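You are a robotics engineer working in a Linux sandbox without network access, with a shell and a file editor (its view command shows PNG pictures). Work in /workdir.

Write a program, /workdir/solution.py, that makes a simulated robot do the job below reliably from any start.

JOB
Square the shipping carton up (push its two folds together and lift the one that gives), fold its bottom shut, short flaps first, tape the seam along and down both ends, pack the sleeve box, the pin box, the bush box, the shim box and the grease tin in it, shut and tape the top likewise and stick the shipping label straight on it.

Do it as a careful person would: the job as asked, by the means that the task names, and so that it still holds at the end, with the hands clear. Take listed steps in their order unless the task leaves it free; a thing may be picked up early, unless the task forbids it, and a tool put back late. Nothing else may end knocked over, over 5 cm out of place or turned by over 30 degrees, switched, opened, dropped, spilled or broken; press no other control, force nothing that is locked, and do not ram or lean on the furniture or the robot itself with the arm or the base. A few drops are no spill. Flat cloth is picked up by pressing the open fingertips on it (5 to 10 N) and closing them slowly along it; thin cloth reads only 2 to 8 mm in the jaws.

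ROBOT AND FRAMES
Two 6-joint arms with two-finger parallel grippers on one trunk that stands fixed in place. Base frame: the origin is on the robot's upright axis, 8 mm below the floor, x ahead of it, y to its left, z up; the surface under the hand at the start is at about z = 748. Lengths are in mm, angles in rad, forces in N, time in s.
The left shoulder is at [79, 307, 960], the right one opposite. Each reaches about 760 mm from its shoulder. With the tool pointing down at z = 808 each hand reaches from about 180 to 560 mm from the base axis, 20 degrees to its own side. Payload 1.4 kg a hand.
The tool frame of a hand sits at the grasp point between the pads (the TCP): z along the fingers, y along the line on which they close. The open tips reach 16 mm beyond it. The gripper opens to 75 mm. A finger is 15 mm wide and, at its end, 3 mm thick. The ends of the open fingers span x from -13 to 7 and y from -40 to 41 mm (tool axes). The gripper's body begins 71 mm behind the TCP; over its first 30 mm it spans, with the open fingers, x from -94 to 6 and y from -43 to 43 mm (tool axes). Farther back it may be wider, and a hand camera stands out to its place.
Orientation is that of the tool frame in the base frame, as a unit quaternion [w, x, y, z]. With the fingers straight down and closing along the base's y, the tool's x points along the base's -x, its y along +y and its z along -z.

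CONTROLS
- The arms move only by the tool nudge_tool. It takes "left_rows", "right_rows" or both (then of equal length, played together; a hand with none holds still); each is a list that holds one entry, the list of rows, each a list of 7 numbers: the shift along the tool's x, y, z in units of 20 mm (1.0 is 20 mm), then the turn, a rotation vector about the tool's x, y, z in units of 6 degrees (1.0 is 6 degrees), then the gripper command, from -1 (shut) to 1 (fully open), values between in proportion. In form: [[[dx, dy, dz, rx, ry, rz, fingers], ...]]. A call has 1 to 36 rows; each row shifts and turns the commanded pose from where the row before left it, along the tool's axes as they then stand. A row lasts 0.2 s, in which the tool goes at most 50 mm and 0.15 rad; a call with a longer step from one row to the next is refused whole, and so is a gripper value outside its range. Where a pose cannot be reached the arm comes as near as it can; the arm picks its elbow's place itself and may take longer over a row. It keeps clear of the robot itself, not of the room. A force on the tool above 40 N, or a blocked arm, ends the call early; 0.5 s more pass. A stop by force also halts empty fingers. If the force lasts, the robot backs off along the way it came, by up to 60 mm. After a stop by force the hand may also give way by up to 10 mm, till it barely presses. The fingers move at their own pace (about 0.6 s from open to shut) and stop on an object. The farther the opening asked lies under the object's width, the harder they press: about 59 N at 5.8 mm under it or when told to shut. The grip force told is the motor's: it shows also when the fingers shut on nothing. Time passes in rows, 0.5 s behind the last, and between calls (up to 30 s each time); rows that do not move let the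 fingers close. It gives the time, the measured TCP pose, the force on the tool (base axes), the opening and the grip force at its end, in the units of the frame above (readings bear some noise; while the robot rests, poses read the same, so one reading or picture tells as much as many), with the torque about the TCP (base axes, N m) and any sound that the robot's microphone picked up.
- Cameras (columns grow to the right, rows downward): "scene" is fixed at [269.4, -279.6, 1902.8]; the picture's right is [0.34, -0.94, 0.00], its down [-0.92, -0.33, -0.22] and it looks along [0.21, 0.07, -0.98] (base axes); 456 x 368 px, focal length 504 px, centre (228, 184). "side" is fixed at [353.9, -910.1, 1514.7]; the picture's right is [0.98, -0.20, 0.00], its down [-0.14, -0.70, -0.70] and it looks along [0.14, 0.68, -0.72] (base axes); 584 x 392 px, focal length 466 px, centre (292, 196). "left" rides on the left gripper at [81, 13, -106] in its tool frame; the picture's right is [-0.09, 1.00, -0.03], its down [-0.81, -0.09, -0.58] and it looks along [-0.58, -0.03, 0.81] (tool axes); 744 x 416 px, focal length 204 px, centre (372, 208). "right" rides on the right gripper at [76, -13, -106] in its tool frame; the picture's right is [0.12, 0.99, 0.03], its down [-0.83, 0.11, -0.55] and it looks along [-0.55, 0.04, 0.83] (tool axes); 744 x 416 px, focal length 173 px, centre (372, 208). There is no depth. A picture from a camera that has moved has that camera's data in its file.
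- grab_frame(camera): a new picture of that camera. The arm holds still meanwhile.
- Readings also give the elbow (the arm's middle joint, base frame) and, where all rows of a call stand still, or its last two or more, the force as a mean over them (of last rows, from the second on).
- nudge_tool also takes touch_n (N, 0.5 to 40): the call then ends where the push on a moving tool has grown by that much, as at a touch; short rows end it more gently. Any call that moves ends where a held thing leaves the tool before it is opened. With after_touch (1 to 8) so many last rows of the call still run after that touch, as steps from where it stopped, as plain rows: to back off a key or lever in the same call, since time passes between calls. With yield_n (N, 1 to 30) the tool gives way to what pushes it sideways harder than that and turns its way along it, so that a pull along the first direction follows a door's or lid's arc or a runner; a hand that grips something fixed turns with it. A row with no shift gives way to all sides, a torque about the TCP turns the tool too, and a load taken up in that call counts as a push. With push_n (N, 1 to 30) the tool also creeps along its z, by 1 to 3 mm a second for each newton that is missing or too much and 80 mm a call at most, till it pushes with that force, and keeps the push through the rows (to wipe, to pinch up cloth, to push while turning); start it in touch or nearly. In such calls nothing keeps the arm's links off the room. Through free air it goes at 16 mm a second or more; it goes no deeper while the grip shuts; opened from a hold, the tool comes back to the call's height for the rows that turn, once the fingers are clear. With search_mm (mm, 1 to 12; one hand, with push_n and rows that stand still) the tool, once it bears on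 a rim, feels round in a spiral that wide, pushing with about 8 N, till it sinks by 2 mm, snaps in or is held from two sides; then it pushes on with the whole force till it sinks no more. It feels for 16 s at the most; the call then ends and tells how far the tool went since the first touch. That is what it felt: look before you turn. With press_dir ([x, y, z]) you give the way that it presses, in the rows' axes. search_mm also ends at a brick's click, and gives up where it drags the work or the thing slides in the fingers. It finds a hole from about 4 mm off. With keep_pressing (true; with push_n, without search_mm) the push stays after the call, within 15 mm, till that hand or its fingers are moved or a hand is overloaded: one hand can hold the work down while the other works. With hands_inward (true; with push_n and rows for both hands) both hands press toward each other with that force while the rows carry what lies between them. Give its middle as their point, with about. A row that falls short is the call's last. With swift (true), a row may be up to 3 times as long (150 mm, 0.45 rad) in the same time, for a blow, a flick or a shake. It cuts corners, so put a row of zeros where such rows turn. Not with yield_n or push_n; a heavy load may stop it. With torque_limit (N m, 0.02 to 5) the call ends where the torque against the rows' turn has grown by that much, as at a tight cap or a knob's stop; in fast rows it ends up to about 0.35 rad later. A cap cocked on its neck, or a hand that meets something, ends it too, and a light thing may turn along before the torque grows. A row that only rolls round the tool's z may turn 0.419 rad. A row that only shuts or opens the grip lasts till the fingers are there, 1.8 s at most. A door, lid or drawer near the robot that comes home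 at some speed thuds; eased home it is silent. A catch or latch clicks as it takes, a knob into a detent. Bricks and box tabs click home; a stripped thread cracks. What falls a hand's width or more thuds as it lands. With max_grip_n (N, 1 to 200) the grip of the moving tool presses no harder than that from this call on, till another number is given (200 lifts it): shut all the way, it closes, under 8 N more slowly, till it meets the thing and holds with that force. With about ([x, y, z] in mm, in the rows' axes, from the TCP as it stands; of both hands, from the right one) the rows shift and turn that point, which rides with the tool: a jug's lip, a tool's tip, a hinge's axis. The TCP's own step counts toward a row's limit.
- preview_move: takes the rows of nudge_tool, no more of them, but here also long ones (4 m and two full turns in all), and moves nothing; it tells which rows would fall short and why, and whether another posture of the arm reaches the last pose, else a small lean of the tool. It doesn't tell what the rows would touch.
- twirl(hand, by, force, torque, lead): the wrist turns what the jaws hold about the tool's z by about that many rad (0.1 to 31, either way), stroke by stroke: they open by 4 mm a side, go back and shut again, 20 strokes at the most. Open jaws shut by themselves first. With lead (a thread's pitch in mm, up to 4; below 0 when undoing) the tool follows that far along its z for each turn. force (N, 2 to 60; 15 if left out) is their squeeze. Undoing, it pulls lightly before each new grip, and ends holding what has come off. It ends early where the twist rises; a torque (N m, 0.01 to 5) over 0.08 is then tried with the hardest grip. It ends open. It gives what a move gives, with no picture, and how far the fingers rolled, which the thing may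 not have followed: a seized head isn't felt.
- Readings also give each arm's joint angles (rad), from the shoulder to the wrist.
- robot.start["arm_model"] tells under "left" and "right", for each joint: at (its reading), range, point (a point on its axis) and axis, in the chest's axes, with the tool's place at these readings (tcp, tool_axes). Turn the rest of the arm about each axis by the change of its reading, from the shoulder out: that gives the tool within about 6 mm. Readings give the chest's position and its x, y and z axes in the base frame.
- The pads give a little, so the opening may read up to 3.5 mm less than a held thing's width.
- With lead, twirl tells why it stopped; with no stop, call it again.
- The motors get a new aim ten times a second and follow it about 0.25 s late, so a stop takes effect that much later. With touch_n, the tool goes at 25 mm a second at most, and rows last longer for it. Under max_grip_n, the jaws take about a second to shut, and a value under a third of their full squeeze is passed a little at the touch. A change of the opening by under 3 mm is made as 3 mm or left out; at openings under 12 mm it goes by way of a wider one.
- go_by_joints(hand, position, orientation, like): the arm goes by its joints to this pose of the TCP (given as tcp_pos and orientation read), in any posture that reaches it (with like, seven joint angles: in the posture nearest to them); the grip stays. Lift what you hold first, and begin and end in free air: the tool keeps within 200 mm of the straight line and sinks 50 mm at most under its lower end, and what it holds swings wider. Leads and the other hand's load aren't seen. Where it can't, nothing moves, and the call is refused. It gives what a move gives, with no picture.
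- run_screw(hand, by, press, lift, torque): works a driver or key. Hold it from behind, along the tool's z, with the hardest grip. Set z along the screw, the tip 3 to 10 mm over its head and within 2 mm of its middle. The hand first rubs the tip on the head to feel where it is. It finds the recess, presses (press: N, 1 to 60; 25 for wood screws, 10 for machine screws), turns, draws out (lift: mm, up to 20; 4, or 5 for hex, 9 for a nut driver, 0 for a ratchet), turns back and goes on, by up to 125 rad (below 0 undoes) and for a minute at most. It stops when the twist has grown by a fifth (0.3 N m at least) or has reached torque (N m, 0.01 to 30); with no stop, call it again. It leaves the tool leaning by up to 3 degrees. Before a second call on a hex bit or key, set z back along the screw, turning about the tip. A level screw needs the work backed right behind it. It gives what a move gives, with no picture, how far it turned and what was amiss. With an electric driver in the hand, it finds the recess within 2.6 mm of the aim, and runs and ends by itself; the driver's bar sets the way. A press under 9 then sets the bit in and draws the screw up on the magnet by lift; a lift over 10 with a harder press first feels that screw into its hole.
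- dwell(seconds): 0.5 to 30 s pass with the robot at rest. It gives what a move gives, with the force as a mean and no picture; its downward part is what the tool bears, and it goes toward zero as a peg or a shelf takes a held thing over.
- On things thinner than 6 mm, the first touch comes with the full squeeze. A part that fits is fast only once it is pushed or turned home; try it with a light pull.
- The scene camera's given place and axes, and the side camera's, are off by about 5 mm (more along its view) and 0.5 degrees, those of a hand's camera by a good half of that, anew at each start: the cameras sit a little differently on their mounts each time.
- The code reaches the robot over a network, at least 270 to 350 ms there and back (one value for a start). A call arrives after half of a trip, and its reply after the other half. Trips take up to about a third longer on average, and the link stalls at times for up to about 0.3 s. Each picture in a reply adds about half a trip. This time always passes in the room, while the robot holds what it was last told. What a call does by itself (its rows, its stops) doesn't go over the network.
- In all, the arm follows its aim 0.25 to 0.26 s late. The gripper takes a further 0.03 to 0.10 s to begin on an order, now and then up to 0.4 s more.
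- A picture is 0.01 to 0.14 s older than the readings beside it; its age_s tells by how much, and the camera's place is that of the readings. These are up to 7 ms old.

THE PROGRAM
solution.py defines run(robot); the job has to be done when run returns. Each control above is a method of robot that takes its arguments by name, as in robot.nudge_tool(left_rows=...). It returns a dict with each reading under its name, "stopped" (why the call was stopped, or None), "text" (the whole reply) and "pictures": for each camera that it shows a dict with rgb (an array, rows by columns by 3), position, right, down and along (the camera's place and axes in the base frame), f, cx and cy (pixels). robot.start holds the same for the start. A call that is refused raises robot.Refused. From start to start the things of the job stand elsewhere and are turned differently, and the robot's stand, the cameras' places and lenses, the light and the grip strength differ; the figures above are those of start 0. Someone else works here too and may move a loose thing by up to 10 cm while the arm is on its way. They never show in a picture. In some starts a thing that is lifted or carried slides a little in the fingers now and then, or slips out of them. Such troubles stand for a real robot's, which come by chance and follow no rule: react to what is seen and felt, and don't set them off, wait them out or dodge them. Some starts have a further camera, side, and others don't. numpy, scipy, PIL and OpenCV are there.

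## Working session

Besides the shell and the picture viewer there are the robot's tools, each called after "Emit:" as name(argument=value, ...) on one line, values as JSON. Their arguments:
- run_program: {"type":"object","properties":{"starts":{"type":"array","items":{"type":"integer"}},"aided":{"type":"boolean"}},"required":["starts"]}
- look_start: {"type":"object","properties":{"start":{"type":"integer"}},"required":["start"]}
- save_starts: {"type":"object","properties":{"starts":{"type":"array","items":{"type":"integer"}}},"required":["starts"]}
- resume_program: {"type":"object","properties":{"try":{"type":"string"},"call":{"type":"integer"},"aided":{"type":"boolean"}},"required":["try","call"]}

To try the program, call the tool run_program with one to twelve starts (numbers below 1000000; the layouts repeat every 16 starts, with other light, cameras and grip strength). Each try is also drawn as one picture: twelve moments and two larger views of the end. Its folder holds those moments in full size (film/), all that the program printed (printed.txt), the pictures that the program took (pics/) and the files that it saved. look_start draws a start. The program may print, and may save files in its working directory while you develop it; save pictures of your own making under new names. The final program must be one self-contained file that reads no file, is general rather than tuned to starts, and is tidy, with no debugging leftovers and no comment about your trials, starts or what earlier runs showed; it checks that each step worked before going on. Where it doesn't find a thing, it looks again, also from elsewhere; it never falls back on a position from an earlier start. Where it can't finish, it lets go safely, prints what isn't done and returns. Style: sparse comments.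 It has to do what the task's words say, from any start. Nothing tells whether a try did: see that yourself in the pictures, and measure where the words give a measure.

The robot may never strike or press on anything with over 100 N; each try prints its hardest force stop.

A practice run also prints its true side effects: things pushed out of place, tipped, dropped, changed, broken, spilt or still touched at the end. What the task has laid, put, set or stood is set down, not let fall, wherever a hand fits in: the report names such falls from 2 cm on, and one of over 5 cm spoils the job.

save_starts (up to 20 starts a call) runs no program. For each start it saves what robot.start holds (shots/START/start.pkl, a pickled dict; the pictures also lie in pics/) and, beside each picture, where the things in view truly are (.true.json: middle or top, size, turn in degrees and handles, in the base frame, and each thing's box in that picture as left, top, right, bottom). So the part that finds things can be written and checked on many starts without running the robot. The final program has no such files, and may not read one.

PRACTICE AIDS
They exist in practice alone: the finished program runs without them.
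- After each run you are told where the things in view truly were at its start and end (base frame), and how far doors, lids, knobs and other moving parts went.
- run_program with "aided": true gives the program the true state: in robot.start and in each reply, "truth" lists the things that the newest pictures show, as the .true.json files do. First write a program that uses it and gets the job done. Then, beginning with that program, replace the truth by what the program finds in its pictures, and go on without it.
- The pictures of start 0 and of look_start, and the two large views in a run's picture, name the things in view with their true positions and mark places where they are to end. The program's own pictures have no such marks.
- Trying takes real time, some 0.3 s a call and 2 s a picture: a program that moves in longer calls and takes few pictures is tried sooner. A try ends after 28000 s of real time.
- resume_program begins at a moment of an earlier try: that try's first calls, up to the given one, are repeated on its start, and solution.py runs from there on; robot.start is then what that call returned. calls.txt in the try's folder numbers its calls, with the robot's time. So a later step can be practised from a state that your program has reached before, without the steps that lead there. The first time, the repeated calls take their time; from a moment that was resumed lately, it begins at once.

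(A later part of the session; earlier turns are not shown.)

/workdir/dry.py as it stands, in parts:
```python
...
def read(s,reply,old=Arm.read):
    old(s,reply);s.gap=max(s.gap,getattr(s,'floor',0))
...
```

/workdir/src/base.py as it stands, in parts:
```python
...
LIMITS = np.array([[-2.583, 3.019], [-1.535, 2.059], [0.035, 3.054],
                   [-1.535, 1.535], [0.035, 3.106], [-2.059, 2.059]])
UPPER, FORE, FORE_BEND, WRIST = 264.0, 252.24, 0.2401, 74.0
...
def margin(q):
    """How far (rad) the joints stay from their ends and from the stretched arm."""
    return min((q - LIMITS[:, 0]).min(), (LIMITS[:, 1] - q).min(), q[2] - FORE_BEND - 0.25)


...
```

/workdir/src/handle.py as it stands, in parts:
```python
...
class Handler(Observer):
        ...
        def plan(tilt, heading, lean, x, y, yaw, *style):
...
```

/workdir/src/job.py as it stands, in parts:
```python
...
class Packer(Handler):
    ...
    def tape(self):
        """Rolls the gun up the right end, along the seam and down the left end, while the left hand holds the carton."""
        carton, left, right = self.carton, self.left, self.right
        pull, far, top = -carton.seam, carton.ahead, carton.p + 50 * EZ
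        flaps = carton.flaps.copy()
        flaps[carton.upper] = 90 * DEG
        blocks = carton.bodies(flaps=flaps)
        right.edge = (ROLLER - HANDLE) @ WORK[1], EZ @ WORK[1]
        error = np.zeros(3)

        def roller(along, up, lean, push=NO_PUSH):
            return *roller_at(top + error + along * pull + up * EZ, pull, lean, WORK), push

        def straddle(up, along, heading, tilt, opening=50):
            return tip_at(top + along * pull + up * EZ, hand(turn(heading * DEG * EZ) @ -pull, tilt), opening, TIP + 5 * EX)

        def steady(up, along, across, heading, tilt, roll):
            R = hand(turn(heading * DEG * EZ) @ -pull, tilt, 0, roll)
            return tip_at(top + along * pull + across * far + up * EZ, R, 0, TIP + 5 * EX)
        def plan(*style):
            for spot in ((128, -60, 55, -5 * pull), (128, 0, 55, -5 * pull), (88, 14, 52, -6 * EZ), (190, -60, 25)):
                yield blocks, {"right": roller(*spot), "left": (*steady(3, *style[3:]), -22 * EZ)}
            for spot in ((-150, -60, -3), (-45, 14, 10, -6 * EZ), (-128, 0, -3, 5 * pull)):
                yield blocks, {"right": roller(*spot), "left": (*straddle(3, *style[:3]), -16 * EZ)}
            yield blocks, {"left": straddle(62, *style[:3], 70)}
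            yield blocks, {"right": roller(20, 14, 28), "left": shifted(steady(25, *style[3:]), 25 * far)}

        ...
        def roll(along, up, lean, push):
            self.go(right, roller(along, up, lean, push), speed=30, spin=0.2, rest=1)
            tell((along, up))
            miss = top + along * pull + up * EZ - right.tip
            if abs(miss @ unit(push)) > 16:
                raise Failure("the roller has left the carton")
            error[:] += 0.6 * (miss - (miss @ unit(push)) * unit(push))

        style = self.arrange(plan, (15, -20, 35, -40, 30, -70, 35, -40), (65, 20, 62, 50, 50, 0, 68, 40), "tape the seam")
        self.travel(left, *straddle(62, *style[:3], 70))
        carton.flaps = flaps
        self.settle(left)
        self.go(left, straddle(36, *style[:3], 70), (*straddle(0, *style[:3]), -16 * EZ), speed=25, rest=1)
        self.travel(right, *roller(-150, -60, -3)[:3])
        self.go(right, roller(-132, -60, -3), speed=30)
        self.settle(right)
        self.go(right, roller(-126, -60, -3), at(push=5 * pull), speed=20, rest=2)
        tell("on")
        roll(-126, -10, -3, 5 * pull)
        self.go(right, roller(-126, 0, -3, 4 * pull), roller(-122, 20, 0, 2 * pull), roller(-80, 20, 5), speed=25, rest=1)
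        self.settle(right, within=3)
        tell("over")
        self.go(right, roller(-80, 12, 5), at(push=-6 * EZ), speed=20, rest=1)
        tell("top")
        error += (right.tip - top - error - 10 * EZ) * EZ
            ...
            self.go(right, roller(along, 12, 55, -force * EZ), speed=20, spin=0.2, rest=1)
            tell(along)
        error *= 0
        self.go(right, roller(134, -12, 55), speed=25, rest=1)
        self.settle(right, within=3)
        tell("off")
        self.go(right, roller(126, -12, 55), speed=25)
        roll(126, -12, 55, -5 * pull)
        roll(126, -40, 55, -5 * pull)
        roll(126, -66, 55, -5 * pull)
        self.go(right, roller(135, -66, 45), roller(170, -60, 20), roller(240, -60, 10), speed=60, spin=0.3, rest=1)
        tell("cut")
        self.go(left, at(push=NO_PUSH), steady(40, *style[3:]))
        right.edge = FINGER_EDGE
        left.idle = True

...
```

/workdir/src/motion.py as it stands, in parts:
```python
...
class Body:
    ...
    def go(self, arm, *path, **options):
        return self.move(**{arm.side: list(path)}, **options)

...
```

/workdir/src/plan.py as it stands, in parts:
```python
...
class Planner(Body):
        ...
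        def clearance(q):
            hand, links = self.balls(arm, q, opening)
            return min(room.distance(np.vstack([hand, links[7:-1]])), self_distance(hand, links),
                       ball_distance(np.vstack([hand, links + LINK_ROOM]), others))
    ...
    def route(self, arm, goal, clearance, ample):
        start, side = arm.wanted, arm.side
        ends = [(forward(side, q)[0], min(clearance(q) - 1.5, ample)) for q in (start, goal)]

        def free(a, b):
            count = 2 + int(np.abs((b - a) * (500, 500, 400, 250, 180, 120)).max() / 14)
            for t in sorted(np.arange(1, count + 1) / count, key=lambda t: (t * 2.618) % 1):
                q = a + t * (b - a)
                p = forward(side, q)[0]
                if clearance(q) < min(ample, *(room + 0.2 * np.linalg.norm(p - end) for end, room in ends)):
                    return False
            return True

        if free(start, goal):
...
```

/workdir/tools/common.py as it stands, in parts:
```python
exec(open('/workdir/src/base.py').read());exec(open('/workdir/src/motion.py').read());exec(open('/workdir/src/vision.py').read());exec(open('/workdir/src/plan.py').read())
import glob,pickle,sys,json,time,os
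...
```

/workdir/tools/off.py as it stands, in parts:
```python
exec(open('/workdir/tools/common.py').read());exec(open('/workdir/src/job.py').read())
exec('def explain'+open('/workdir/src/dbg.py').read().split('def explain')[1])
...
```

```bash
cd /workdir && cat src/base.py src/dbg.py exp/common.py exp/all.py build.py dryall lg
```

```text
import copy
import functools
import math

import cv2
import numpy as np
from scipy import ndimage
from scipy.optimize import least_squares
from scipy.spatial.distance import cdist
from scipy.spatial.transform import Rotation

DEG = math.pi / 180
EX, EY, EZ = np.eye(3)
SIGN = {"left": -1, "right": 1}
LIMITS = np.array([[-2.583, 3.019], [-1.535, 2.059], [0.035, 3.054],
                   [-1.535, 1.535], [0.035, 3.106], [-2.059, 2.059]])
UPPER, FORE, FORE_BEND, WRIST = 264.0, 252.24, 0.2401, 74.0
HAND = np.array([44.0, 0.0, 166.3])
STIFFNESS = np.array([80.0, 80.0, 80.0, 10.0, 10.0, 10.0])
WRIST_DELAY = np.array([0, 0, 0, 0.6, 0.6, 0.6])
GEAR_GIVE = np.array([0.0008, 0.0012, 0.0006, 0.007, 0.009, 0.008])


class Failure(Exception):
    pass


class NoRoom(Failure):
    pass


class Missed(Failure):
    """A thing was not where it was thought to be, or has left the fingers."""


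class Rehearsal(Exception):
    """Hands over the plan of a step in place of doing it."""


def vec(*values):
    return np.array(values, float)


def unit(v):
    return np.asarray(v, float) / np.linalg.norm(v)


def cross(a, b):
    return a[..., (1, 2, 0)] * b[..., (2, 0, 1)] - a[..., (2, 0, 1)] * b[..., (1, 2, 0)]


def wrap(angle, period=2 * math.pi):
    return (angle + period / 2) % period - period / 2


def turn(rotvec):
    return cv2.Rodrigues(np.asarray(rotvec, float))[0]


def turn_of(R):
    return Rotation.from_matrix(R).as_rotvec()


def frame(z, x):
    z = unit(z)
    x = unit(x - (x @ z) * z)
    return np.column_stack([x, cross(z, x), z])


def arm_points(side, q):
    s = SIGN[side]
    radial = vec(math.cos(q[0]), s * math.sin(q[0]), 0)
    points = [vec(60, -300 * s, 960) + 20 * radial]
    for length, a in ((UPPER, q[1]), (FORE, q[1] + q[2] - FORE_BEND), (WRIST, q[1] + q[2] + q[3])):
        points.append(points[-1] + length * (math.sin(a) * radial + math.cos(a) * EZ))
    return points


def forward(side, q):
    s = SIGN[side]
    R = (turn(s * q[0] * EZ) @ turn((q[1] + q[2] + q[3]) * EY)
         @ turn(s * (q[4] - math.pi / 2) * EX) @ turn(s * q[5] * EZ))
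    return arm_points(side, q)[-1] + R @ HAND, R


def inverse(side, p, R):
    s = SIGN[side]
    w = p - R @ HAND - (60, -300 * s, 960)
    heading = math.atan2(w[1], w[0])
    c, n = math.cos(heading), math.sin(heading)
    M = np.array([[c, n, 0], [-n, c, 0], [0, 0, 1]]) @ R
    pitch = math.atan2(M[0, 2], M[2, 2]) % (2 * math.pi)
    lean = -math.asin(max(-1, min(1, M[1, 2])))
    roll = math.atan2(M[1, 0], M[1, 1])
    r = math.hypot(w[0], w[1]) - 20 - WRIST * math.sin(pitch)
    h = w[2] - WRIST * math.cos(pitch)
    cosine = (r * r + h * h - UPPER ** 2 - FORE ** 2) / (2 * UPPER * FORE)
    bend = math.acos(max(-1, cosine)) if cosine < 1 else 3 * (1 - cosine)
    shoulder = math.atan2(r, h) - math.atan2(FORE * math.sin(bend), UPPER + FORE * math.cos(bend))
    elbow = bend + FORE_BEND
    return vec(s * heading, shoulder, elbow, pitch - shoulder - elbow, math.pi / 2 + s * lean, s * roll)


def margin(q):
    """How far (rad) the joints stay from their ends and from the stretched arm."""
    return min((q - LIMITS[:, 0]).min(), (LIMITS[:, 1] - q).min(), q[2] - FORE_BEND - 0.25)


def jacobian(side, q):
    """Shift (mm) and turn of the tool for each joint's turn."""
    s = SIGN[side]
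    p, R = forward(side, q)
    shoulder, elbow, wrist, hand = arm_points(side, q)
    across = vec(-s * math.sin(q[0]), math.cos(q[0]), 0)
    axes = np.array([s * EZ, across, across, across, s * cross(across, hand - wrist) / WRIST, s * R[:, 2]])
    origins = np.array([(60, -300 * s, 960), shoulder, elbow, wrist, hand, hand])
    return np.vstack([cross(axes, p - origins).T, axes.T])


def gravity(side, q):
    """Torque (N m) of the arm's own weight at each joint."""
    shoulder, elbow, wrist, hand = arm_points(side, q)
    p, R = forward(side, q)
    arms = np.array([(shoulder + elbow) / 2, (elbow + wrist) / 2, hand, p + R @ vec(-35, 0, -95)]) - p
    wrenches = np.c_[np.zeros((4, 2)), -np.ones(4), -arms[:, 1], arms[:, 0], np.zeros(4)]
    carried = np.arange(6) < vec(2, 3, 4, 6)[:, None]
    return vec(12.2, 8.3, 7.5, 6.9) @ (wrenches @ jacobian(side, q) * carried) / 1000
import pickle, os, time, base64, zlib, traceback
np.set_printoptions(precision=1, suppress=True, linewidth=200)
_print = print
_log = open("log.txt", "w")
def print(*args, **kw):
    _print(*args, **kw, file=_log, flush=True)
note = print
class Spy:
    def __init__(s, robot):
        s.r, s.start, s.Refused, s.n, s.truth, s.pics, s.tag = robot, robot.start, robot.Refused, 0, {}, 0, ""
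        s.note(robot.start)
    def note(s, reply):
        s.fresh = {t["name"]: t for t in reply.get("truth", [])}
        s.truth.update(s.fresh)
    def __getattr__(s, name):
        def call(**kw):
            s.n += 1
            reply = getattr(s.r, name)(**kw)
            s.note(reply)
            if reply.get("stopped"): print("STOP", s.n, reply["stopped"][:110])
            if "out of reach" in reply.get("text", "") and name == "nudge_tool": print("SHORT", s.n, reply["text"].split("arm can:")[1].split("\n")[0][:110])
            if name != "grab_frame":
                open("text.txt", "a").write(f"{s.n} " + " | ".join(l for l in reply.get("text", "").split("\n") if not l.startswith(("left_", "right_", "chest"))) + " LAG " + str([np.round(1000 * (a.command - np.delete(reply[k + "_joint angles"], 2))).astype(int).tolist() for k, a in J.arms.items() if k + "_joint angles" in reply]) + "\n")
            if name == "grab_frame":
                os.makedirs("d", exist_ok=True)
                pickle.dump(dict(pictures={kw["camera"]: reply["pictures"][kw["camera"]]}, truth=list(s.fresh.values()), rig=vars(J.rig)), open(f"d/{s.n:04d}_{kw['camera']}{s.tag}.pkl", "wb"))
            return reply
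        return call
def snap(*cams, tag=""):
    S.tag = tag and "_" + tag
    for c in cams: S.grab_frame(camera=c)
    S.tag = ""
def _pack(o, memo):
    if isinstance(o, Spy): return ("__spy__",)
    if type(o).__name__ in globals() and type(o) is globals()[type(o).__name__] and hasattr(o, "__dict__"):
        if id(o) not in memo:
            memo[id(o)] = d = {"__cls__": type(o).__name__}
            d.update({k: _pack(v, memo) for k, v in vars(o).items()})
        return memo[id(o)]
    if isinstance(o, dict): return {k: _pack(v, memo) for k, v in o.items() if k not in ("pictures", "truth")}
    if isinstance(o, (list, tuple)): return type(o)(_pack(v, memo) for v in o)
    return o
def _unpack(o, memo):
    if isinstance(o, tuple) and len(o) == 1 and isinstance(o[0], str) and o[0] == "__spy__": return S
    if isinstance(o, dict) and "__cls__" in o:
        if id(o) not in memo:
            memo[id(o)] = x = object.__new__(globals()[o["__cls__"]])
            vars(x).update({k: _unpack(v, memo) for k, v in o.items() if k != "__cls__"})
        return memo[id(o)]
    if isinstance(o, dict): return {k: _unpack(v, memo) for k, v in o.items()}
    if isinstance(o, (list, tuple)): return type(o)(_unpack(v, memo) for v in o)
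    return o
def mark(name):
    pickle.dump((S.n, S.truth, _pack(J, {})), open(f"mark_{name}.pkl", "wb"))
    print(f"== {name} call {S.n} t {J.last['time_s']:.0f}")
RESUME = None
def run(robot):
    global S, J
    S = Spy(robot)
    names = list(STEPS)
    if RESUME:
        S.n, old, d = pickle.loads(zlib.decompress(base64.b64decode(RESUME[1])))
        S.truth = {**old, **S.truth}
        d["__cls__"] = "Job"
        J = _unpack(d, {})
        names = names[names.index(RESUME[0]) + 1:] if RESUME[0] in names else names
    else:
        J = Job(S)
    try:
        for name in names:
            getattr(J, name.rstrip('2'))(); mark(name)
    except Exception:
        print(traceback.format_exc()[-900:])
def down(heading, tilt=0.0, roll=0.0, lean=0.0):
    return turn(heading * DEG * EZ) @ turn(lean * DEG * EX) @ turn((180 - tilt) * DEG * EY) @ turn(roll * DEG * EZ)
def brief(arm, tag=""):
    print(tag, arm.side[0], np.round(arm.p), "off", arm.p - arm.aim[0], "F", arm.force)
def ang(*names):
    th = {"".join(w[0] if w != "back" else "k" for w in n.split()[2:]): t for n, t in S.fresh.items() if "shipping carton" in n}
    if "kw" in th: th["w"] = {"now": 180 - th["kw"]["now"]}
    for n in ("lw", "rw"):
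        if n in th: th["w"] = th[n]
    return " ".join(f"{n}={th[n]['now']:.1f}" if n in th else f"{n}=?" for n in names) + " in " + str([int(v) for v in th["i"]["top"]] + [int(th["i"]["yaw"])] if "i" in th else "") + (f" tilt {th['']['tilt']}" if "" in th else "")
def flatframe():
    t = S.truth["shipping carton inside"]
    u = turn(t["yaw"] * DEG * EZ) @ EX; v = np.cross(EZ, u)
    return vec(*t["top"]) + 42 * v - 78.7 * EZ, u, v
def explain(steps, value):
    if value >= 0.6: return ""
    J.clutter = J.fixtures()
    out = []
    for k, step in enumerate(steps):
        if not isinstance(step, tuple): out.append((step, f"{k} value")); continue
        room, poses = Room(step[0], J.clutter), step[1]
        whole = []; cmd = []
        for side, arm in J.arms.items():
            if side in poses:
                p, R, opening = poses[side][:3]
                q = J.rig.posture(side, p, R, exact=False)
                own = np.vstack([hand_balls(opening), arm.carried]); ft = np.linalg.norm(np.cross(own[:, :3] - arm.edge[0], arm.edge[1]), axis=1)
                h, links = placed(own, p, R), arm_balls(side, q)
                d = np.where(ft > 14, room.distances(h) / np.clip(0.12 * ft, 1, 15), 9)
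                t = f"{k}{side[0]} "
                if len(poses[side]) > 3 and J.right.load: q2 = q + arm.strain(q, R, poses[side][3]); cmd.append(np.vstack([placed(own, *forward(side, q2)), arm_balls(side, q2) + LINK_ROOM]))
                if len(poses[side]) > 3: out.append((margin(q + arm.strain(q, R, poses[side][3])) / .15, t + "strain"))
                out += [(margin(q) / .3, t + "J%d" % (1 + np.minimum(q - LIMITS[:, 0] - (0, 0, .455, 0, 0, 0), LIMITS[:, 1] - q).argmin())), (d.min(), t + f"ball{own[d.argmin(), :3].round().astype(int).tolist()}@{h[d.argmin(), :3].round().astype(int).tolist()}"), (room.distance(links[7:-1]) / 20, t + "link"), (self_distance(h, links) / 20, t + "stand")]
                whole.append(np.vstack([h, links + LINK_ROOM]))
        if len(whole) > 1: out.append((ball_distance(*whole) / 20, f"{k} arms"))
        if len(cmd) > 1: out.append(((ball_distance(*cmd) - 8) / 20, f"{k} cmd"))
    return " | ".join(f"{v:.2f} {t}" for v, t in sorted(out)[:3])
def inhand(arm):
    t = S.fresh.get({"tape gun": "red tape gun"}.get(arm.load.name, arm.load.name))
    if not t: return "?"
    R = arm.R @ arm.hold[1].T; p = arm.p - R @ arm.hold[0]
    return f"{(vec(*t['centre']) - p) @ R} tilt {t.get('tilt')}"
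class Common(Packer):
    def peek(self, arm, target, distance=200, tag=""):
        qs = self.outlooks(arm, target, distance, self.obstacles())
        self.travel(arm, *self.rig.tool(arm.side, qs[cdist([arm.wanted], qs).argmin()])); snap(arm.side, tag=tag)
class Job(Common):
    pass
STEPS = "prepare lay_out align square stand_up shut_bottom turn_for_tape seal park turn_back lay_over stand_up2 pack shut_top turn_for_tape2 seal2 return_gun stick_label finish".split()
#!/usr/bin/env python3
"""build.py exp/X.py [RUN[:start] MARK]: dev solution.py; with RUN MARK embeds the state after that step."""
import sys,glob,base64,zlib,pickle,os
lib=[f for f in ('base','vision','motion','plan','things','sight','handle','job') if os.path.exists(f'/workdir/src/{f}.py')]
parts=[open(f'/workdir/src/{f}.py').read().strip('\n') for f in lib]
if sys.argv[1]!='final': parts+=[open('/workdir/src/dbg.py').read(),open('/workdir/exp/common.py').read(),open(sys.argv[1]).read()]
if len(sys.argv)>2:
    run,*st=sys.argv[2].split(':');d=glob.glob('/workdir/runs/%03d_*%s'%(int(run),'start'+st[0] if st else ''))[0]
    raw=open(f'{d}/mark_{sys.argv[3]}.pkl','rb').read()
    parts.append(f'RESUME = ({sys.argv[3]!r}, {base64.b64encode(zlib.compress(raw))!r})')
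    print('resume try',os.path.basename(d),'call',pickle.loads(raw)[0])
open('/workdir/solution.py','w').write('\n\n\n'.join(parts)+'\n')
compile(open('/workdir/solution.py').read(),'solution.py','exec')
#!/bin/bash
export OMP_NUM_THREADS=1
printf '%s\n' ${@:-$(seq 0 15)} | xargs -P2 -n1 /workdir/dry.py 2>&1 | sort -n
#!/bin/bash
d=$(ls -d /workdir/runs/* | sort -t/ -k4 -n | tail -1); [ -n "$1" ] && d=$(ls -d /workdir/runs/$(printf %03d $1)_*); cat $d/log.txt
```

```bash
cd /workdir && python3 - <<'E'
import re
s=open('src/job.py').read()
s=s.replace("""        error = np.zeros(3)

        def roller""","""        error, low = np.zeros(3), -43 if carton.upper else -51

        def roller""")
s=s.replace("((128, -60, 55, -5 * pull)","((128, low - 6, 55, -5 * pull)").replace("(190, -60, 25)","(190, low, 25)").replace("((-150, -60, -3)","((-150, low, -3)")
s=s.replace("roller(-150, -60, -3)","roller(-150, low, -3)").replace("roller(-132, -60, -3)","roller(-132, low, -3)").replace("roller(-126, -60, -3)","roller(-126, low, -3)")
s=s.replace("""        roll(126, -40, 55, -5 * pull)
        roll(126, -66, 55, -5 * pull)
        self.go(right, roller(135, -66, 45), roller(170, -60, 20), roller(240, -60, 10)""","""        roll(126, -32, 55, -5 * pull)
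        roll(126, low - 6, 55, -5 * pull)
        self.go(right, roller(135, low - 6, 45), roller(170, low, 20), roller(240, low, 10)""")
open('src/job.py','w').write(s)
E
grep -n "low" src/job.py | sed -n 1,40p; cat dry.py; time ./dryall 8 9 10 13
```

```text
39:        """Holds the lower layer by the left fold, and lifts the right fold and pushes it over toward that."""
150:    def clasp(self, stages, squeeze, low, high):
159:            pitch, spin, up, tilt, lean, roll, follow = style
161:            prop = turn((yaws[-1] / 2 + follow * (yaws[k] - yaws[-1] / 2)) * EZ) @ hand(v, tilt, lean, -roll)
171:        style = self.arrange(plan, (*low, 0, 25, 0, 0), (*high, 70, 70, 110, 1), "move the carton", np.vstack(path))
187:        """Follows the flaps from their first angles (one for each hand), pushing as hard as they turn out to need."""
202:    def crease(self, toward, goal, force, slope, low, high, aid=None):
231:        poses = functools.partial(pose, self.arrange(plan, low, high, "fold the flaps"))
336:        error, low = np.zeros(3), -43 if carton.upper else -51
349:            for spot in ((128, low - 6, 55, -5 * pull), (128, 0, 55, -5 * pull), (88, 14, 52, -6 * EZ), (190, low, 25)):
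351:            for spot in ((-150, low, -3), (-45, 14, 10, -6 * EZ), (-128, 0, -3, 5 * pull)):
373:        self.travel(right, *roller(-150, low, -3)[:3])
374:        self.go(right, roller(-132, low, -3), speed=30)
376:        self.go(right, roller(-126, low, -3), at(push=5 * pull), speed=20, rest=2)
402:        roll(126, low - 6, 55, -5 * pull)
403:        self.go(right, roller(135, low - 6, 45), roller(170, low, 20), roller(240, low, 10), speed=60, spin=0.3, rest=1)
#!/usr/bin/env python3
"""dry.py L[/M]... : ideal rehearsal of the whole job on layout L (things) with table pose of layout M; -v verbose"""
exec(open('/workdir/tools/db.py').read())
import traceback
V='-v' in sys.argv
fit=lambda views,shape,guess,*a,**k:(np.array(guess,float),.8)
ang=inhand=lambda *a:''
snap=lambda *a,**k:0
Thing.seek=lambda *a:.6
class FakeView:
    def __init__(s,rig): s.rig=rig
class P(Packer):
    def survey(s): pass
    def view(s,c): return FakeView(s.rig)
    def take(s,arm,thing,hold):
        arm.floor=thing.width;super().take(arm,thing,hold)
    def put(s,arm,*a):
        super().put(arm,*a);arm.floor=0
exec(open('/workdir/tools/stubs.py').read())
def read(s,reply,old=Arm.read):
    old(s,reply);s.gap=max(s.gap,getattr(s,'floor',0))
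Arm.read=read
def check(arm,*a,step=Arm.step):
    o=step(arm,*a);m=margin(arm.wanted)
    if m<0 and step_name not in flagged: flagged.add(step_name);out.append(f'REACH:{step_name}:{arm.side[0]}:'+traceback.extract_stack()[-5].name+np.array2string(arm.wanted,precision=2))
    return o
Arm.step=check
def note(*a):
    if len(a)==4 and isinstance(a[2],float) and isinstance(a[3],str) and ' ' in a[0]:
        if V: print(*a,flush=True)
        w=a[0].split()
        if w[0]=='move' and w[2]!='carton': out.append(w[2][:2].upper()+('' if a[2]>.5 else '%d'%(10*a[2])))
        elif w[0]!='take' or a[2]<.5: out.append(w[0][:3]+('' if a[2]>.7 else '%d'%(10*a[2])))
    elif a and isinstance(a[0],str) and a[0] in('site','cannot'): out.append(f'{a[0]}{a[1]}{a[2]}')
    elif a and isinstance(a[0],str) and a[0]=='travel again': out.append('AGAIN')
import cProfile,pstats;PR=cProfile.Profile()
if '-p' in sys.argv: PR.enable()
for L in [a for a in sys.argv[1:] if a[0]!='-']:
    J=scene(int(L.split('/')[0]),P);out=[];flagged=set();t0=time.time()
    if '/' in L:
        p,R,_=DB[int(L.split('/')[1])]['things']['table'];p=vec(*p[:2],J.bench.p[2]);D=R@J.bench.R.T;o=J.bench.p
        for t in J.standing: t.p,t.R=p+D@(t.p-o),D@t.R
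    names=open('/workdir/exp/all.py').read().split('"')[-2].split();opt=dict(a[2:].split('=') for a in sys.argv if a[:2]=='--');key='/tmp/dry/'+L.replace('/','_')+'_'
    os.makedirs('/tmp/dry',exist_ok=True);J.robot.start={};J.robot.r.pop('pictures');J.last=J.robot.r
    if 'from' in opt: J=pickle.load(open(key+opt['from'],'rb'));names=names[names.index(opt['from']):]
    if 'to' in opt: names=names[:names.index(opt['to'])+1]
    try:
        for step_name in names:
            pickle.dump(J,open(key+step_name,'wb'));getattr(J,step_name.rstrip('2'))()
    except Failure as e: out.append(f'FAIL {step_name}: {e}')
    except Exception as e: out.append(f'CRASH {step_name}: {e!r} line {traceback.extract_tb(e.__traceback__)[-1][1:3]}')
    tile([plot(J,L,.4)],1,key+'end.png',gamma=1)
    print(L,*out,f"{J.robot.n}c {J.robot.r['time_s']:.0f}s cpu{time.time()-t0:.0f}",flush=True)
if '-p' in sys.argv: pstats.Stats(PR).sort_stats('cumtime').print_stats('<string>',24)
8 SL2 BU squ sta fol6 fol mov TA tap TA mov mov sta pac3 SL pac0 PI pac6 GR pac BU pac SH fol fol hol1 mov6 tap cannottape gun-0.85 TA TA sti 418c 1139s cpu39
9 GR SL site[-66.5  49.3   0. ]0.63 sli TA squ sta fol5 fol mov TA tap TA mov mov sta pac3 SL pac0 pac6 GR pac BU pac SH fol fol6 hol3 mov6 tap TA REACH:return_gun:r:carry[ 1.58 -0.36  1.76  1.63  1.69  1.11] sti 414c 1146s cpu39
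10 GR BU TA squ6 sta fol5 fol mov TA tap TA mov mov sta pac3 pac0 PI pac7 GR pac BU pac SH fol fol6 hol3 mov6 tap TA REACH:return_gun:r:carry[ 1.5  -0.36  1.75  1.57  1.69  1.09] sti 406c 1138s cpu39
13 PI BU site[115.2  63.3   0. ]0.54 sli squ4 sta fol6 fol mov TA tap TA site[ 20.2 -63.2   3.2]0.66 mov SH mov sta6 pac3 pac0 PI pac7 GR pac BU pac SH fol fol hol3 mov6 tap cannottape gun-0.59 TA TA sti 422c 1167s cpu47
real	1m27.594s
user	2m43.203s
sys	0m0.436s
```

```bash
cd /workdir && sed -e "s/if m<0 and step_name not in flagged: /if m<0: print(m,arm.wanted.round(2).tolist(),[f.name+str(f.lineno) for f in traceback.extract_stack()[-8:]])\n    if m<0 and step_name not in flagged: /" dry.py > /tmp/dry2.py && OMP_NUM_THREADS=1 python3 /tmp/dry2.py 9 -v --from=return_gun --to=return_gun | cut -c1-250 | head -20
```

```text
move the tape gun [ 20.6 180.   -0.  -15.    9.4  -7.2] 0.9 
-0.09716073938985126 [1.58, -0.36, 1.76, 1.63, 1.69, 1.11] ['return_gun507', 'put_back199', 'repeat6', 'carry169', 'travel217', 'swing182', 'play91', 'check25']
-0.1968547327893755 [1.62, -0.35, 1.72, 1.73, 1.67, 1.19] ['return_gun507', 'put_back199', 'repeat6', 'carry169', 'travel217', 'swing182', 'play91', 'check25']
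-0.2965483686693451 [1.66, -0.35, 1.69, 1.83, 1.65, 1.27] ['return_gun507', 'put_back199', 'repeat6', 'carry169', 'travel217', 'swing182', 'play91', 'check25']
-0.3962418783982429 [1.69, -0.34, 1.66, 1.93, 1.64, 1.35] ['return_gun507', 'put_back199', 'repeat6', 'carry169', 'travel217', 'swing182', 'play91', 'check25']
-0.49593549004811366 [1.73, -0.34, 1.63, 2.03, 1.62, 1.43] ['return_gun507', 'put_back199', 'repeat6', 'carry169', 'travel217', 'swing182', 'play91', 'check25']
-0.5956294240437423 [1.77, -0.33, 1.6, 2.13, 1.61, 1.5] ['return_gun507', 'put_back199', 'repeat6', 'carry169', 'travel217', 'swing182', 'play91', 'check25']
-0.6953238891569693 [1.81, -0.33, 1.57, 2.23, 1.59, 1.58] ['return_gun507', 'put_back199', 'repeat6', 'carry169', 'travel217', 'swing182', 'play91', 'check25']
-0.7950190788928626 [1.85, -0.32, 1.54, 2.33, 1.57, 1.66] ['return_gun507', 'put_back199', 'repeat6', 'carry169', 'travel217', 'swing182', 'play91', 'check25']
-0.8947151682993939 [1.88, -0.32, 1.51, 2.43, 1.56, 1.74] ['return_gun507', 'put_back199', 'repeat6', 'carry169', 'travel217', 'swing182', 'play91', 'check25']
-0.9944123112191325 [1.92, -0.31, 1.48, 2.53, 1.54, 1.82] ['return_gun507', 'put_back199', 'repeat6', 'carry169', 'travel217', 'swing182', 'play91', 'check25']
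-1.0941106379907064 [1.96, -0.3, 1.45, 2.63, 1.53, 1.89] ['return_gun507', 'put_back199', 'repeat6', 'carry169', 'travel217', 'swing182', 'play91', 'check25']
-1.1938102535996429 [2.0, -0.3, 1.42, 2.73, 1.51, 1.97] ['return_gun507', 'put_back199', 'repeat6', 'carry169', 'travel217', 'swing182', 'play91', 'check25']
-1.2935112362726569 [2.04, -0.29, 1.38, 2.83, 1.5, 2.05] ['return_gun507', 'put_back199', 'repeat6', 'carry169', 'travel217', 'swing182', 'play91', 'check25']
-1.3932136365064667 [2.07, -0.29, 1.35, 2.93, 1.48, 2.13] ['return_gun507', 'put_back199', 'repeat6', 'carry169', 'travel217', 'swing182', 'play91', 'check25']
-1.4929174765213562 [2.11, -0.28, 1.32, 3.03, 1.46, 2.2] ['return_gun507', 'put_back199', 'repeat6', 'carry169', 'travel217', 'swing182', 'play91', 'check25']
-1.592622750130695 [2.15, -0.28, 1.29, 3.13, 1.45, 2.28] ['return_gun507', 'put_back199', 'repeat6', 'carry169', 'travel217', 'swing182', 'play91', 'check25']
-1.6923294230198398 [2.19, -0.27, 1.26, 3.23, 1.43, 2.36] ['return_gun507', 'put_back199', 'repeat6', 'carry169', 'travel217', 'swing182', 'play91', 'check25']
-1.7920374334306894 [2.23, -0.27, 1.23, 3.33, 1.42, 2.44] ['return_gun507', 'put_back199', 'repeat6', 'carry169', 'travel217', 'swing182', 'play91', 'check25']
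-1.8917466932511655 [2.26, -0.26, 1.2, 3.43, 1.4, 2.52] ['return_gun507', 'put_back199', 'repeat6', 'carry169', 'travel217', 'swing182', 'play91', 'check25']
```

```bash
cd /workdir && python3 - <<'E'
s=open('src/base.py').read()
s=s.replace('''    """How far (rad) the joints stay from their ends and from the stretched arm."""
    return min((q - LIMITS[:, 0]).min(), (LIMITS[:, 1] - q).min(), q[2] - FORE_BEND - 0.25)
''','''    """How far (rad) the joints stay from their ends, from the stretched arm and from a wrist on the first axis."""
    out = UPPER * math.sin(q[1]) + FORE * math.sin(q[1] + q[2] - FORE_BEND) + WRIST * math.sin(q[1] + q[2] + q[3])
    return min((q - LIMITS[:, 0]).min(), (LIMITS[:, 1] - q).min(), q[2] - FORE_BEND - 0.25, (out - 40) / 100)
''')
open('src/base.py','w').write(s)
s=open('src/plan.py').read()
s=s.replace('''                if clearance(q) < min(ample, *(room + 0.2 * np.linalg.norm(p - end) for end, room in ends)):
                    return False
''','''                needed = min(ample, *(room + 0.2 * np.linalg.norm(p - end) for end, room in ends))
                if margin(q) < tightest or q[1:4].sum() < 0.5 or clearance(q) < needed:
                    return False
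''').replace('''for q in (start, goal)]

        def free''','''for q in (start, goal)]
        tightest = min(0.05, margin(start), margin(goal)) - 0.02

        def free''')
open('src/plan.py','w').write(s)
E
time ./dryall 9 10; ./build.py exp/all.py
```

```text
9 GR SL site[-66.5  49.3   0. ]0.63 sli TA squ sta fol5 fol mov TA tap TA mov mov sta pac3 SL pac0 pac6 GR pac BU pac SH fol fol6 hol3 mov6 tap TA sti 413c 1139s cpu39
10 GR BU TA squ6 sta fol5 fol mov TA tap TA mov mov sta pac3 pac0 PI pac7 GR pac BU pac SH fol fol6 hol3 mov6 tap TA sti 405c 1131s cpu39
real	0m39.964s
user	1m16.875s
sys	0m0.278s
```

Emit:
run_program(starts=[29,24], aided=true)

```text
start 29: the program ran to its end; ended at 311 s after 132 calls; force stops 0; side effects: none; picture: runs/081_start29/film.png
truly, at the start (base frame, mm): shipping carton middle [320.0, -278.0, 733.0], turned -86.0 degrees; sleeve box middle [295.0, 148.0, 745.0], turned 82.0 degrees; shipping carton inside top [278.0, -281.0, 810.0], turned -86.0 degrees; pin box middle [274.0, -9.0, 745.0], turned -126.0 degrees; bush box middle [305.0, -85.0, 747.0], turned -161.0 degrees; shim box middle [399.0, 52.0, 744.0], turned 124.0 degrees; grease tin middle [394.0, 139.0, 745.0], turned -50.0 degrees; shipping label middle [522.0, -1.0, 807.0], turned -99.0 degrees; shipping carton left wall middle [318.0, -243.0, 740.0], turned to 2.0 degrees (shut 90.0, open 0.0); shipping carton left bottom flap middle [236.0, -249.0, 740.0], turned to 0.0 degrees (shut 90.0, open 0.0); shipping carton front bottom flap middle [234.0, -284.0, 733.0], turned to 0.0 degrees (shut 90.0, open 0.0); shipping carton left top flap middle [400.0, -237.0, 740.0], turned to 0.0 degrees (shut 90.0, open 0.0); shipping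 carton front top flap middle [407.0, -272.0, 733.0], turned to 0.0 degrees (shut 90.0, open 0.0); shipping carton back wall middle [331.0, -428.0, 742.0], turned to 178.0 degrees (shut 90.0, open 0.0); shipping carton back bottom flap middle [244.0, -434.0, 742.0], turned to 0.0 degrees (shut 90.0, open 0.0); shipping carton back top flap middle [417.0, -422.0, 742.0], turned to 0.0 degrees (shut 90.0, open 0.0)
truly, at the end (base frame, mm): shipping carton middle [440.0, -207.0, 733.0], turned -87.0 degrees; sleeve box middle [295.0, 148.0, 745.0], turned 82.0 degrees; shipping carton inside top [398.0, -209.0, 810.0], turned -87.0 degrees; pin box middle [318.0, 237.0, 745.0], turned 161.0 degrees; bush box middle [464.0, 194.0, 747.0], turned 35.0 degrees; shim box middle [399.0, 52.0, 744.0], turned 124.0 degrees; grease tin middle [394.0, 139.0, 745.0], turned -50.0 degrees; shipping label middle [522.0, -1.0, 807.0], turned -99.0 degrees; shipping carton back wall middle [447.0, -357.0, 742.0], turned to 178.0 degrees (shut 90.0, open 0.0); shipping carton back bottom flap middle [361.0, -361.0, 742.0], turned to 0.0 degrees (shut 90.0, open 0.0); shipping carton back top flap middle [534.0, -352.0, 742.0], turned to 0.0 degrees (shut 90.0, open 0.0); shipping carton left wall middle [438.0, -172.0, 740.0], turned to 2.0 degrees (shut 90.0, open 0.0); shipping carton left bottom flap middle [356.0, -176.0, 740.0], turned to 0.0 degrees (shut 90.0, open 0.0); shipping carton front bottom flap middle [354.0, -211.0, 733.0], turned to 0.0 degrees (shut 90.0, open 0.0); shipping carton left top flap middle [520.0, -168.0, 740.0], turned to 0.0 degrees (shut 90.0, open 0.0); shipping carton front top flap middle [526.0, -203.0, 733.0], turned to 0.0 degrees (shut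 90.0, open 0.0)
truly, parts that move: shipping carton left wall turns from 90 (shut) to 0 (open) degrees: 2 at the start, 2 to 2 on the way, 2 at the end; shipping carton left bottom flap turns from 90 (shut) to 0 (open) degrees: 0 at the start, 0 to 0 on the way, 0 at the end; shipping carton front bottom flap turns from 90 (shut) to 0 (open) degrees: 0 at the start, 0 to 0 on the way, 0 at the end; shipping carton left top flap turns from 90 (shut) to 0 (open) degrees: 0 at the start, 0 to 0 on the way, 0 at the end; shipping carton front top flap turns from 90 (shut) to 0 (open) degrees: 0 at the start, 0 to 0 on the way, 0 at the end; shipping carton back wall turns from 90 (shut) to 0 (open) degrees: 178 at the start, 178 to 178 on the way, 178 at the end; shipping carton back bottom flap turns from 90 (shut) to 0 (open) degrees: 0 at the start, 0 to 0 on the way, 0 at the end; shipping carton back top flap turns from 90 (shut) to 0 (open) degrees: 0 at the start, 0 to 0 on the way, 0 at the end

start 24: the program ran to its end; ended at 402 s after 174 calls; force stops 0; side effects: none; picture: runs/081_start24/film.png
truly, at the start (base frame, mm): shipping carton middle [528.0, -103.0, 745.0], turned -105.0 degrees; sleeve box middle [582.0, 61.0, 757.0], turned 64.0 degrees; shipping carton inside top [488.0, -92.0, 822.0], turned -105.0 degrees; pin box middle [452.0, 152.0, 757.0], turned 93.0 degrees; bush box middle [462.0, 59.0, 759.0], turned -179.0 degrees; shim box middle [529.0, 276.0, 756.0], turned 32.0 degrees; grease tin middle [654.0, 263.0, 759.0], turned 18.0 degrees; shipping label middle [732.0, 102.0, 819.0], turned -60.0 degrees; shipping carton back bottom flap middle [406.0, -226.0, 754.0], turned to 0.0 degrees (shut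 90.0, open 0.0); shipping carton front bottom flap middle [445.0, -81.0, 745.0], turned to 0.0 degrees (shut 90.0, open 0.0); shipping carton left bottom flap middle [458.0, -48.0, 752.0], turned to 0.0 degrees (shut 90.0, open 0.0); shipping carton back wall middle [490.0, -248.0, 754.0], turned to 178.0 degrees (shut 90.0, open 0.0); shipping carton left wall middle [538.0, -69.0, 752.0], turned to 2.0 degrees (shut 90.0, open 0.0); shipping carton back top flap middle [573.0, -271.0, 754.0], turned to 0.0 degrees (shut 90.0, open 0.0); shipping carton front top flap middle [612.0, -126.0, 745.0], turned to 0.0 degrees (shut 90.0, open 0.0); shipping carton left top flap middle [617.0, -91.0, 752.0], turned to 0.0 degrees (shut 90.0, open 0.0)
truly, at the end (base frame, mm): shipping carton middle [318.0, -98.0, 867.0], turned -118.0 degrees; sleeve box middle [400.0, 258.0, 757.0], turned 88.0 degrees; shipping carton inside top [386.0, -134.0, 910.0], turned -118.0 degrees; pin box middle [452.0, 152.0, 757.0], turned 93.0 degrees; bush box middle [580.0, 207.0, 759.0], turned 134.0 degrees; shim box middle [529.0, 276.0, 756.0], turned 32.0 degrees; grease tin middle [654.0, 263.0, 759.0], turned 18.0 degrees; shipping label middle [732.0, 102.0, 819.0], turned -60.0 degrees; shipping carton back bottom flap middle [445.0, -165.0, 952.0], turned to 15.5 degrees (shut 90.0, open 0.0); shipping carton right bottom flap middle [351.0, -199.0, 913.0], turned to 88.6 degrees (shut 90.0, open 0.0); shipping carton front bottom flap middle [341.0, -111.0, 943.0], turned to 43.6 degrees (shut 90.0, open 0.0); shipping carton back wall middle [454.0, -169.0, 867.0], turned to 90.0 degrees (shut 90.0, open 0.0); shipping carton right wall middle [334.0, -233.0, 867.0], turned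 to 90.0 degrees (shut 90.0, open 0.0); shipping carton left bottom flap middle [420.0, -69.0, 912.0], turned to 89.2 degrees (shut 90.0, open 0.0); shipping carton left wall middle [438.0, -35.0, 867.0], turned to 90.0 degrees (shut 90.0, open 0.0); shipping carton back top flap middle [454.0, -170.0, 781.0], turned to -1.1 degrees (shut 90.0, open 0.0)
truly, parts that move: shipping carton back bottom flap turns from 90 (shut) to 0 (open) degrees: 0 at the start, -1.8 to 32.3 on the way, 15.5 at the end; shipping carton front bottom flap turns from 90 (shut) to 0 (open) degrees: 0 at the start, 0 to 84.7 on the way, 43.6 at the end; shipping carton left bottom flap turns from 90 (shut) to 0 (open) degrees: 0 at the start, 0 to 149.8 on the way, 89.2 at the end; shipping carton back wall turns from 90 (shut) to 0 (open) degrees: 178 at the start, 45 to 178 on the way, 90 at the end; shipping carton left wall turns from 90 (shut) to 0 (open) degrees: 2 at the start, 2 to 135 on the way, 90 at the end; shipping carton back top flap turns from 90 (shut) to 0 (open) degrees: 0 at the start, -2.4 to 0.4 on the way, -1.1 at the end; shipping carton front top flap turns from 90 (shut) to 0 (open) degrees: 0 at the start, 0 to 6 on the way, 6 at the end; shipping carton left top flap turns from 90 (shut) to 0 (open) degrees: 0 at the start, 0 to 0.4 on the way, 0.4 at the end
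```

```bash
cd /workdir; cat > lg <<'E'
#!/bin/bash
# lg [RUN] [START]
r=${1:-$(ls /workdir/runs | sort -n | tail -1 | cut -d_ -f1)}
for d in /workdir/runs/$(printf %03d $((10#$r)))_*start${2:-*}; do echo "#### $(basename $d)"; cat $d/log.txt; done
E
ls runs | tail -3; ./lg | cut -c1-220
```

```text
080_start22
081_start24
081_start29
#### 081_start24
table [ 708.4 -187.5   -1.2] 0.44 0.62 1.000
leaflet [ 798.3 -201.3  -95. ] 0.40 0.75 1.000
flat [ 538.1 -104.2 -105.4] 0.83 743.8
table [ 709.2 -192.3   -1.6] 0.27 0.53 1.000
leaflet [ 799.4 -204.4  -95.6] 0.53 0.87 1.000
label [739.2  98.6 -60.9] 0.39 0.52 1.000
tape gun [ 653.2 -537.3   37.4] 0.48 0.46 1.000
shim box [539.7 276.   31.4] 0.65 0.70 0.975
grease tin [666.  262.8  -4. ] 0.57 0.76 1.026
sleeve box [592.1  60.1  63.9] 0.39 0.67 0.983
pin box [462.1 152.1  93.2] 0.55 0.57 0.978
bush box [471.9  58.5   0.3] 0.61 0.65 0.981
== prepare call 51 t 102
move the sleeve box [  46.4  -96.2   -5.1 -178.2  197.5   24.5] 0.53 0.53 6 value | 0.69 1 value | 0.71 4r J3
hover 0.92 [ 1.1 -1.6  0. ]
down [-2.9 -0.9 -4.8]
took 1.2 [ -5.7  -1.8 -13.4] [-4.2 10.  11.8] tilt 1
above [-0.3 12.3 12.8] tilt 2
put [-1.7 -1.1 -0.7]
move the bush box [ 22.  -75.8   0.1 120.5 144.  -46.7] 0.85 
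hover 0.86 [0.8 0.8 0. ]
down [-2.2 -1.  -0.8]
took -0.0 [-2.8  3.8 -5.2] [-13.5  -1.3  13.4] tilt 1
above [-11.3  -5.3  13.6] tilt 0
put [-1.9  1.5  2.3]
== lay_out call 86 t 180
== align call 86 t 180
square the carton [  1.8  38.1  -3.  -28.   44.8  -5.    0. ] 0.92 
w=135.0 in [493, -90, 822, -103] tilt 0
w=91.7 in [493, -90, 822, -103] tilt 0
w=88.9 in [493, -90, 822, -103] tilt 0
track [ 542.8 -102.2  822.5] [4.7 2.  1.7] [88.9 -0.  -0.   0.   0.   0.  -0.  -0.  -0. ] 0.54
w=88.9 in [493, -90, 822, -103] tilt 0
== square call 107 t 230
stand the carton up [0. 0.] 1.0 
w=87.7 in [547, -99, 879, -104] tilt 23 [ 0.9  0.8 -4.6] 2.5
w=87.5 in [334, -149, 947, -89] tilt 51 [ 0.5 -0.8  0.1] 2.5
w=88.0 in [442, -146, 910, -88] tilt 90 [-1.6 -0.5 -5. ] 15.5
track [ 450.7 -150.   868.3] [-6.  -1.6 -0.2] [88.1  0.1  0.4  1.3 -0.5  1.6 -0.3 -0.4  0.9] 0.55
w=88.0 kbf=1.0 ftf=1.4 in [442, -146, 910, -88] tilt 90
== stand_up call 123 t 276
fold the flaps [12.7 25.5 83.2 13.9 20.5 60. ] 0.59 0.59 0l ball[-4, 12, -44]@[447, -51, 924] | 0.60 0r ball[-4, -12, -44]@[453, -249, 924] | 0.64 2 arms
12 [12.6 14.2] [3.7 3.6] lbf=13.9 rbf=14.5 fbf=-0.0 kbf=1.0 in [443, -147, 910, -89] tilt 90
27 [25.8 26.9] [3.8 3.6] lbf=26.5 rbf=26.7 fbf=-0.0 kbf=1.0 in [443, -147, 910, -89] tilt 90
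42 [42.3 42.5] [3.8 3.6] lbf=40.6 rbf=40.2 fbf=-0.0 kbf=1.0 in [443, -147, 910, -89] tilt 90
61 [62.4 62.2] [3.7 3.5] lbf=58.4 rbf=57.8 fbf=-0.0 kbf=1.0 in [443, -147, 910, -89] tilt 90
84 [89.5 90.7] [3.3 2.9] lbf=86.0 rbf=88.1 fbf=-0.0 kbf=1.0 in [443, -147, 910, -89] tilt 90
116 [122.3 121. ] [2.7 2.4] lbf=120.3 rbf=119.4 fbf=-0.0 kbf=1.0 in [443, -147, 910, -89] tilt 90
148 [151.5 149.5] [2.3 2.3] lbf=149.7 rbf=148.5 fbf=-0.0 kbf=? in [443, -147, 910, -89] tilt 90
fold the flaps [-16.   61.7  97.7  20.3  41.8  50. ] 0.75 
12 [18.5 23.6] [4.4 4. ] lbf=89.2 rbf=88.6 fbf=13.7 kbf=14.0 in [444, -146, 910, -90] tilt 90
32 [32.9 33.5] [4.4 3.9] lbf=89.2 rbf=88.6 fbf=33.4 kbf=18.4 in [433, -144, 910, -100] tilt 90
50 [37.2 41.8] [5.6 4.6] lbf=89.2 rbf=88.6 fbf=38.4 kbf=28.2 in [433, -144, 910, -100] tilt 90
58 [49.  45.5] [6.3 5.7] lbf=89.2 rbf=88.6 fbf=49.1 kbf=30.0 in [433, -144, 910, -100] tilt 90
67 [66.7 50.6] [6.4 7.2] lbf=89.2 rbf=88.6 fbf=66.8 kbf=32.3 in [433, -144, 910, -100] tilt 90
74 [84.5 64.4] [5.4 8. ] lbf=89.5 rbf=89.3 fbf=84.7 kbf=31.2 in [418, -143, 909, -103] tilt 90
89 [96.1 81. ] [4.7 8.7] lbf=89.2 rbf=88.7 fbf=72.5 kbf=23.6 in [399, -138, 910, -113] tilt 90
90 [95.5 82.1] [4.2 9.5] lbf=89.2 rbf=88.7 fbf=72.5 kbf=23.6 in [399, -138, 910, -113] tilt 90
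90 [96.2 81.8] [ 3.7 10. ] lbf=89.2 rbf=88.7 fbf=72.5 kbf=23.6 in [399, -138, 910, -113] tilt 90
90 [96.  82.2] [ 3.2 10. ] lbf=89.2 rbf=88.7 fbf=72.7 kbf=23.7 in [399, -139, 910, -113] tilt 90
90 [96.  82.2] [ 2.6 10. ] lbf=89.2 rbf=88.7 fbf=72.7 kbf=23.7 in [399, -139, 910, -113] tilt 90
90 [95.9 82.2] [ 2.1 10. ] lbf=89.2 rbf=88.7 fbf=72.7 kbf=23.7 in [399, -139, 910, -113] tilt 90
90 [95.6 82.2] [ 2. 10.] lbf=89.2 rbf=88.7 fbf=72.7 kbf=23.7 in [399, -139, 910, -113] tilt 90
90 [95.6 82.2] [ 2. 10.] lbf=89.2 rbf=88.7 fbf=72.7 kbf=23.7 in [399, -139, 910, -113] tilt 90
90 [95.6 82.2] [ 2. 10.] lbf=89.2 rbf=88.7 fbf=72.7 kbf=23.7 in [399, -139, 910, -113] tilt 90
90 [95.6 82.2] [ 2. 10.] lbf=89.2 rbf=88.7 fbf=72.7 kbf=23.7 in [399, -139, 910, -113] tilt 90
90 [95.6 82.2] [ 2. 10.] lbf=89.2 rbf=88.7 fbf=72.7 kbf=23.7 in [399, -139, 910, -113] tilt 90
90 [95.6 82.2] [ 2. 10.] lbf=89.2 rbf=88.7 fbf=72.7 kbf=23.7 in [399, -139, 910, -113] tilt 90
track [ 444.4 -146.8  868.3] [-6.3  3.2  8.8] [81.1 46.7 87.3 60.2 87.3  1.6 -0.3 -0.4  0.9] 0.09
Traceback (most recent call last):
  File "solution.py", line 1961, in run
    getattr(J, name.rstrip('2'))(); mark(name)
    ~~~~~~~~~~~~~~~~~~~~~~~~~~~~^^
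  File "solution.py", line 1659, in shut_bottom
    self.watch(shift=15, flaps=[[0.2], [0]])
    ~~~~~~~~~~^^^^^^^^^^^^^^^^^^^^^^^^^^^^^^
  File "solution.py", line 1171, in watch
    raise Failure("the carton is not where it should be")
<run_path>.Failure: the carton is not where it should be

#### 081_start29
table [ 556.  -318.8    2.6] 0.41 0.48 1.000
leaflet [ 621.  -355.   -95.9] 0.58 0.77 1.000
flat [ 301.3 -282.1  -86.5] 0.66 734.4
table [ 550.9 -320.6    2.8] 0.23 0.44 1.000
leaflet [ 614.6 -354.8  -96. ] 0.63 0.78 1.000
label [503.3  -6.2 -99.3] 0.37 0.65 1.000
tape gun [ 516.5 -717.1  126.1] 0.54 0.45 1.000
shim box [382.8  47.5 123.3] 0.66 0.79 0.931
grease tin [378.3 135.2  -3.1] 0.64 0.86 1.011
sleeve box [278.8 147.4  82. ] 0.25 0.50 0.941
pin box [257.8 -12.7  53.3] 0.52 0.52 0.953
bush box [288.7 -88.4  18.4] 0.74 0.74 0.959
== prepare call 52 t 107
move the pin box [-14.   -2.8   0.1  44.9 247.4 -72.9] 0.8 
hover 0.42 [-2.7  1.6  0. ]
down [-2.2  0.2 -1.5]
took 0.2 [ 0.8  0.5 -2. ] [ 11.6 -11.6   8.7] tilt 0
above [14.2  7.8 10.2] tilt 0
put [-1.4 -0.4  0.6]
move the bush box [   3.8    7.4    0.1  162.   280.9 -165.1] 0.73 
hover 0.61 [-0.9  0.6  0. ]
down [-2.8  2.5 -4.5]
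took -0.2 [-1.3  2.2 -4.6] [17.3 -4.4 12.4] tilt 0
above [-12.9   7.9  16.2] tilt 1
put [-1.2  1.3 -1.9]
== lay_out call 83 t 182
site [136.5  48.1   0. ] 0.51
slide the carton [15. 10.  0.] 1.0 
dragged [-43.6  -7.9  -4.8]
track [ 405.  -321.1  740.7] [-16.9  -5.    0.3] [ 2.  0.  0. -0. -0. -0.  0.  0.  0.] 0.92
site [44.2 34.   0. ] 0.69
slide the carton [15. 10.  0.] 1.0 
dragged [-29.4  -8.9  -4.4]
track [ 422.5 -298.7  740.7] [-20.   -6.5   0.2] [ 2.  0.  0. -0. -0. -0.  0.  0.  0.] 0.91
site [25.  10.9  0. ] 0.75
slide the carton [15. 10.  0.] 1.0 
dragged [-26.4  -6.   -4.8]
track [ 424.2 -297.4  740.7] [-19.7  -7.8   0.1] [ 2.  0.  0. -0. -0. -0.  0.  0.  0.] 0.92
== align call 107 t 236
square the carton [-20.   30.  -10.  -32.9  38.5  -2.9  -3.6] 0.24 0.24 0l stand | 0.24 1l stand | 0.24 2l stand
w=2.0 in [398, -209, 810, -87] tilt 0
w=2.0 in [398, -209, 810, -87] tilt 0
w=2.0 in [398, -209, 810, -87] tilt 0
track [ 424.7 -213.4  813. ] [ 6.   9.2 -1.4] [91.5  0.   0.  -0.  -0.  -0.   0.   0.   0. ] 0.11
Traceback (most recent call last):
  File "solution.py", line 1961, in run
    getattr(J, name.rstrip('2'))(); mark(name)
    ~~~~~~~~~~~~~~~~~~~~~~~~~~~~^^
  File "solution.py", line 1459, in square
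    self.watch(opening=0.15)
    ~~~~~~~~~~^^^^^^^^^^^^^^
  File "solution.py", line 1171, in watch
    raise Failure("the carton is not where it should be")
<run_path>.Failure: the carton is not where it should be
```

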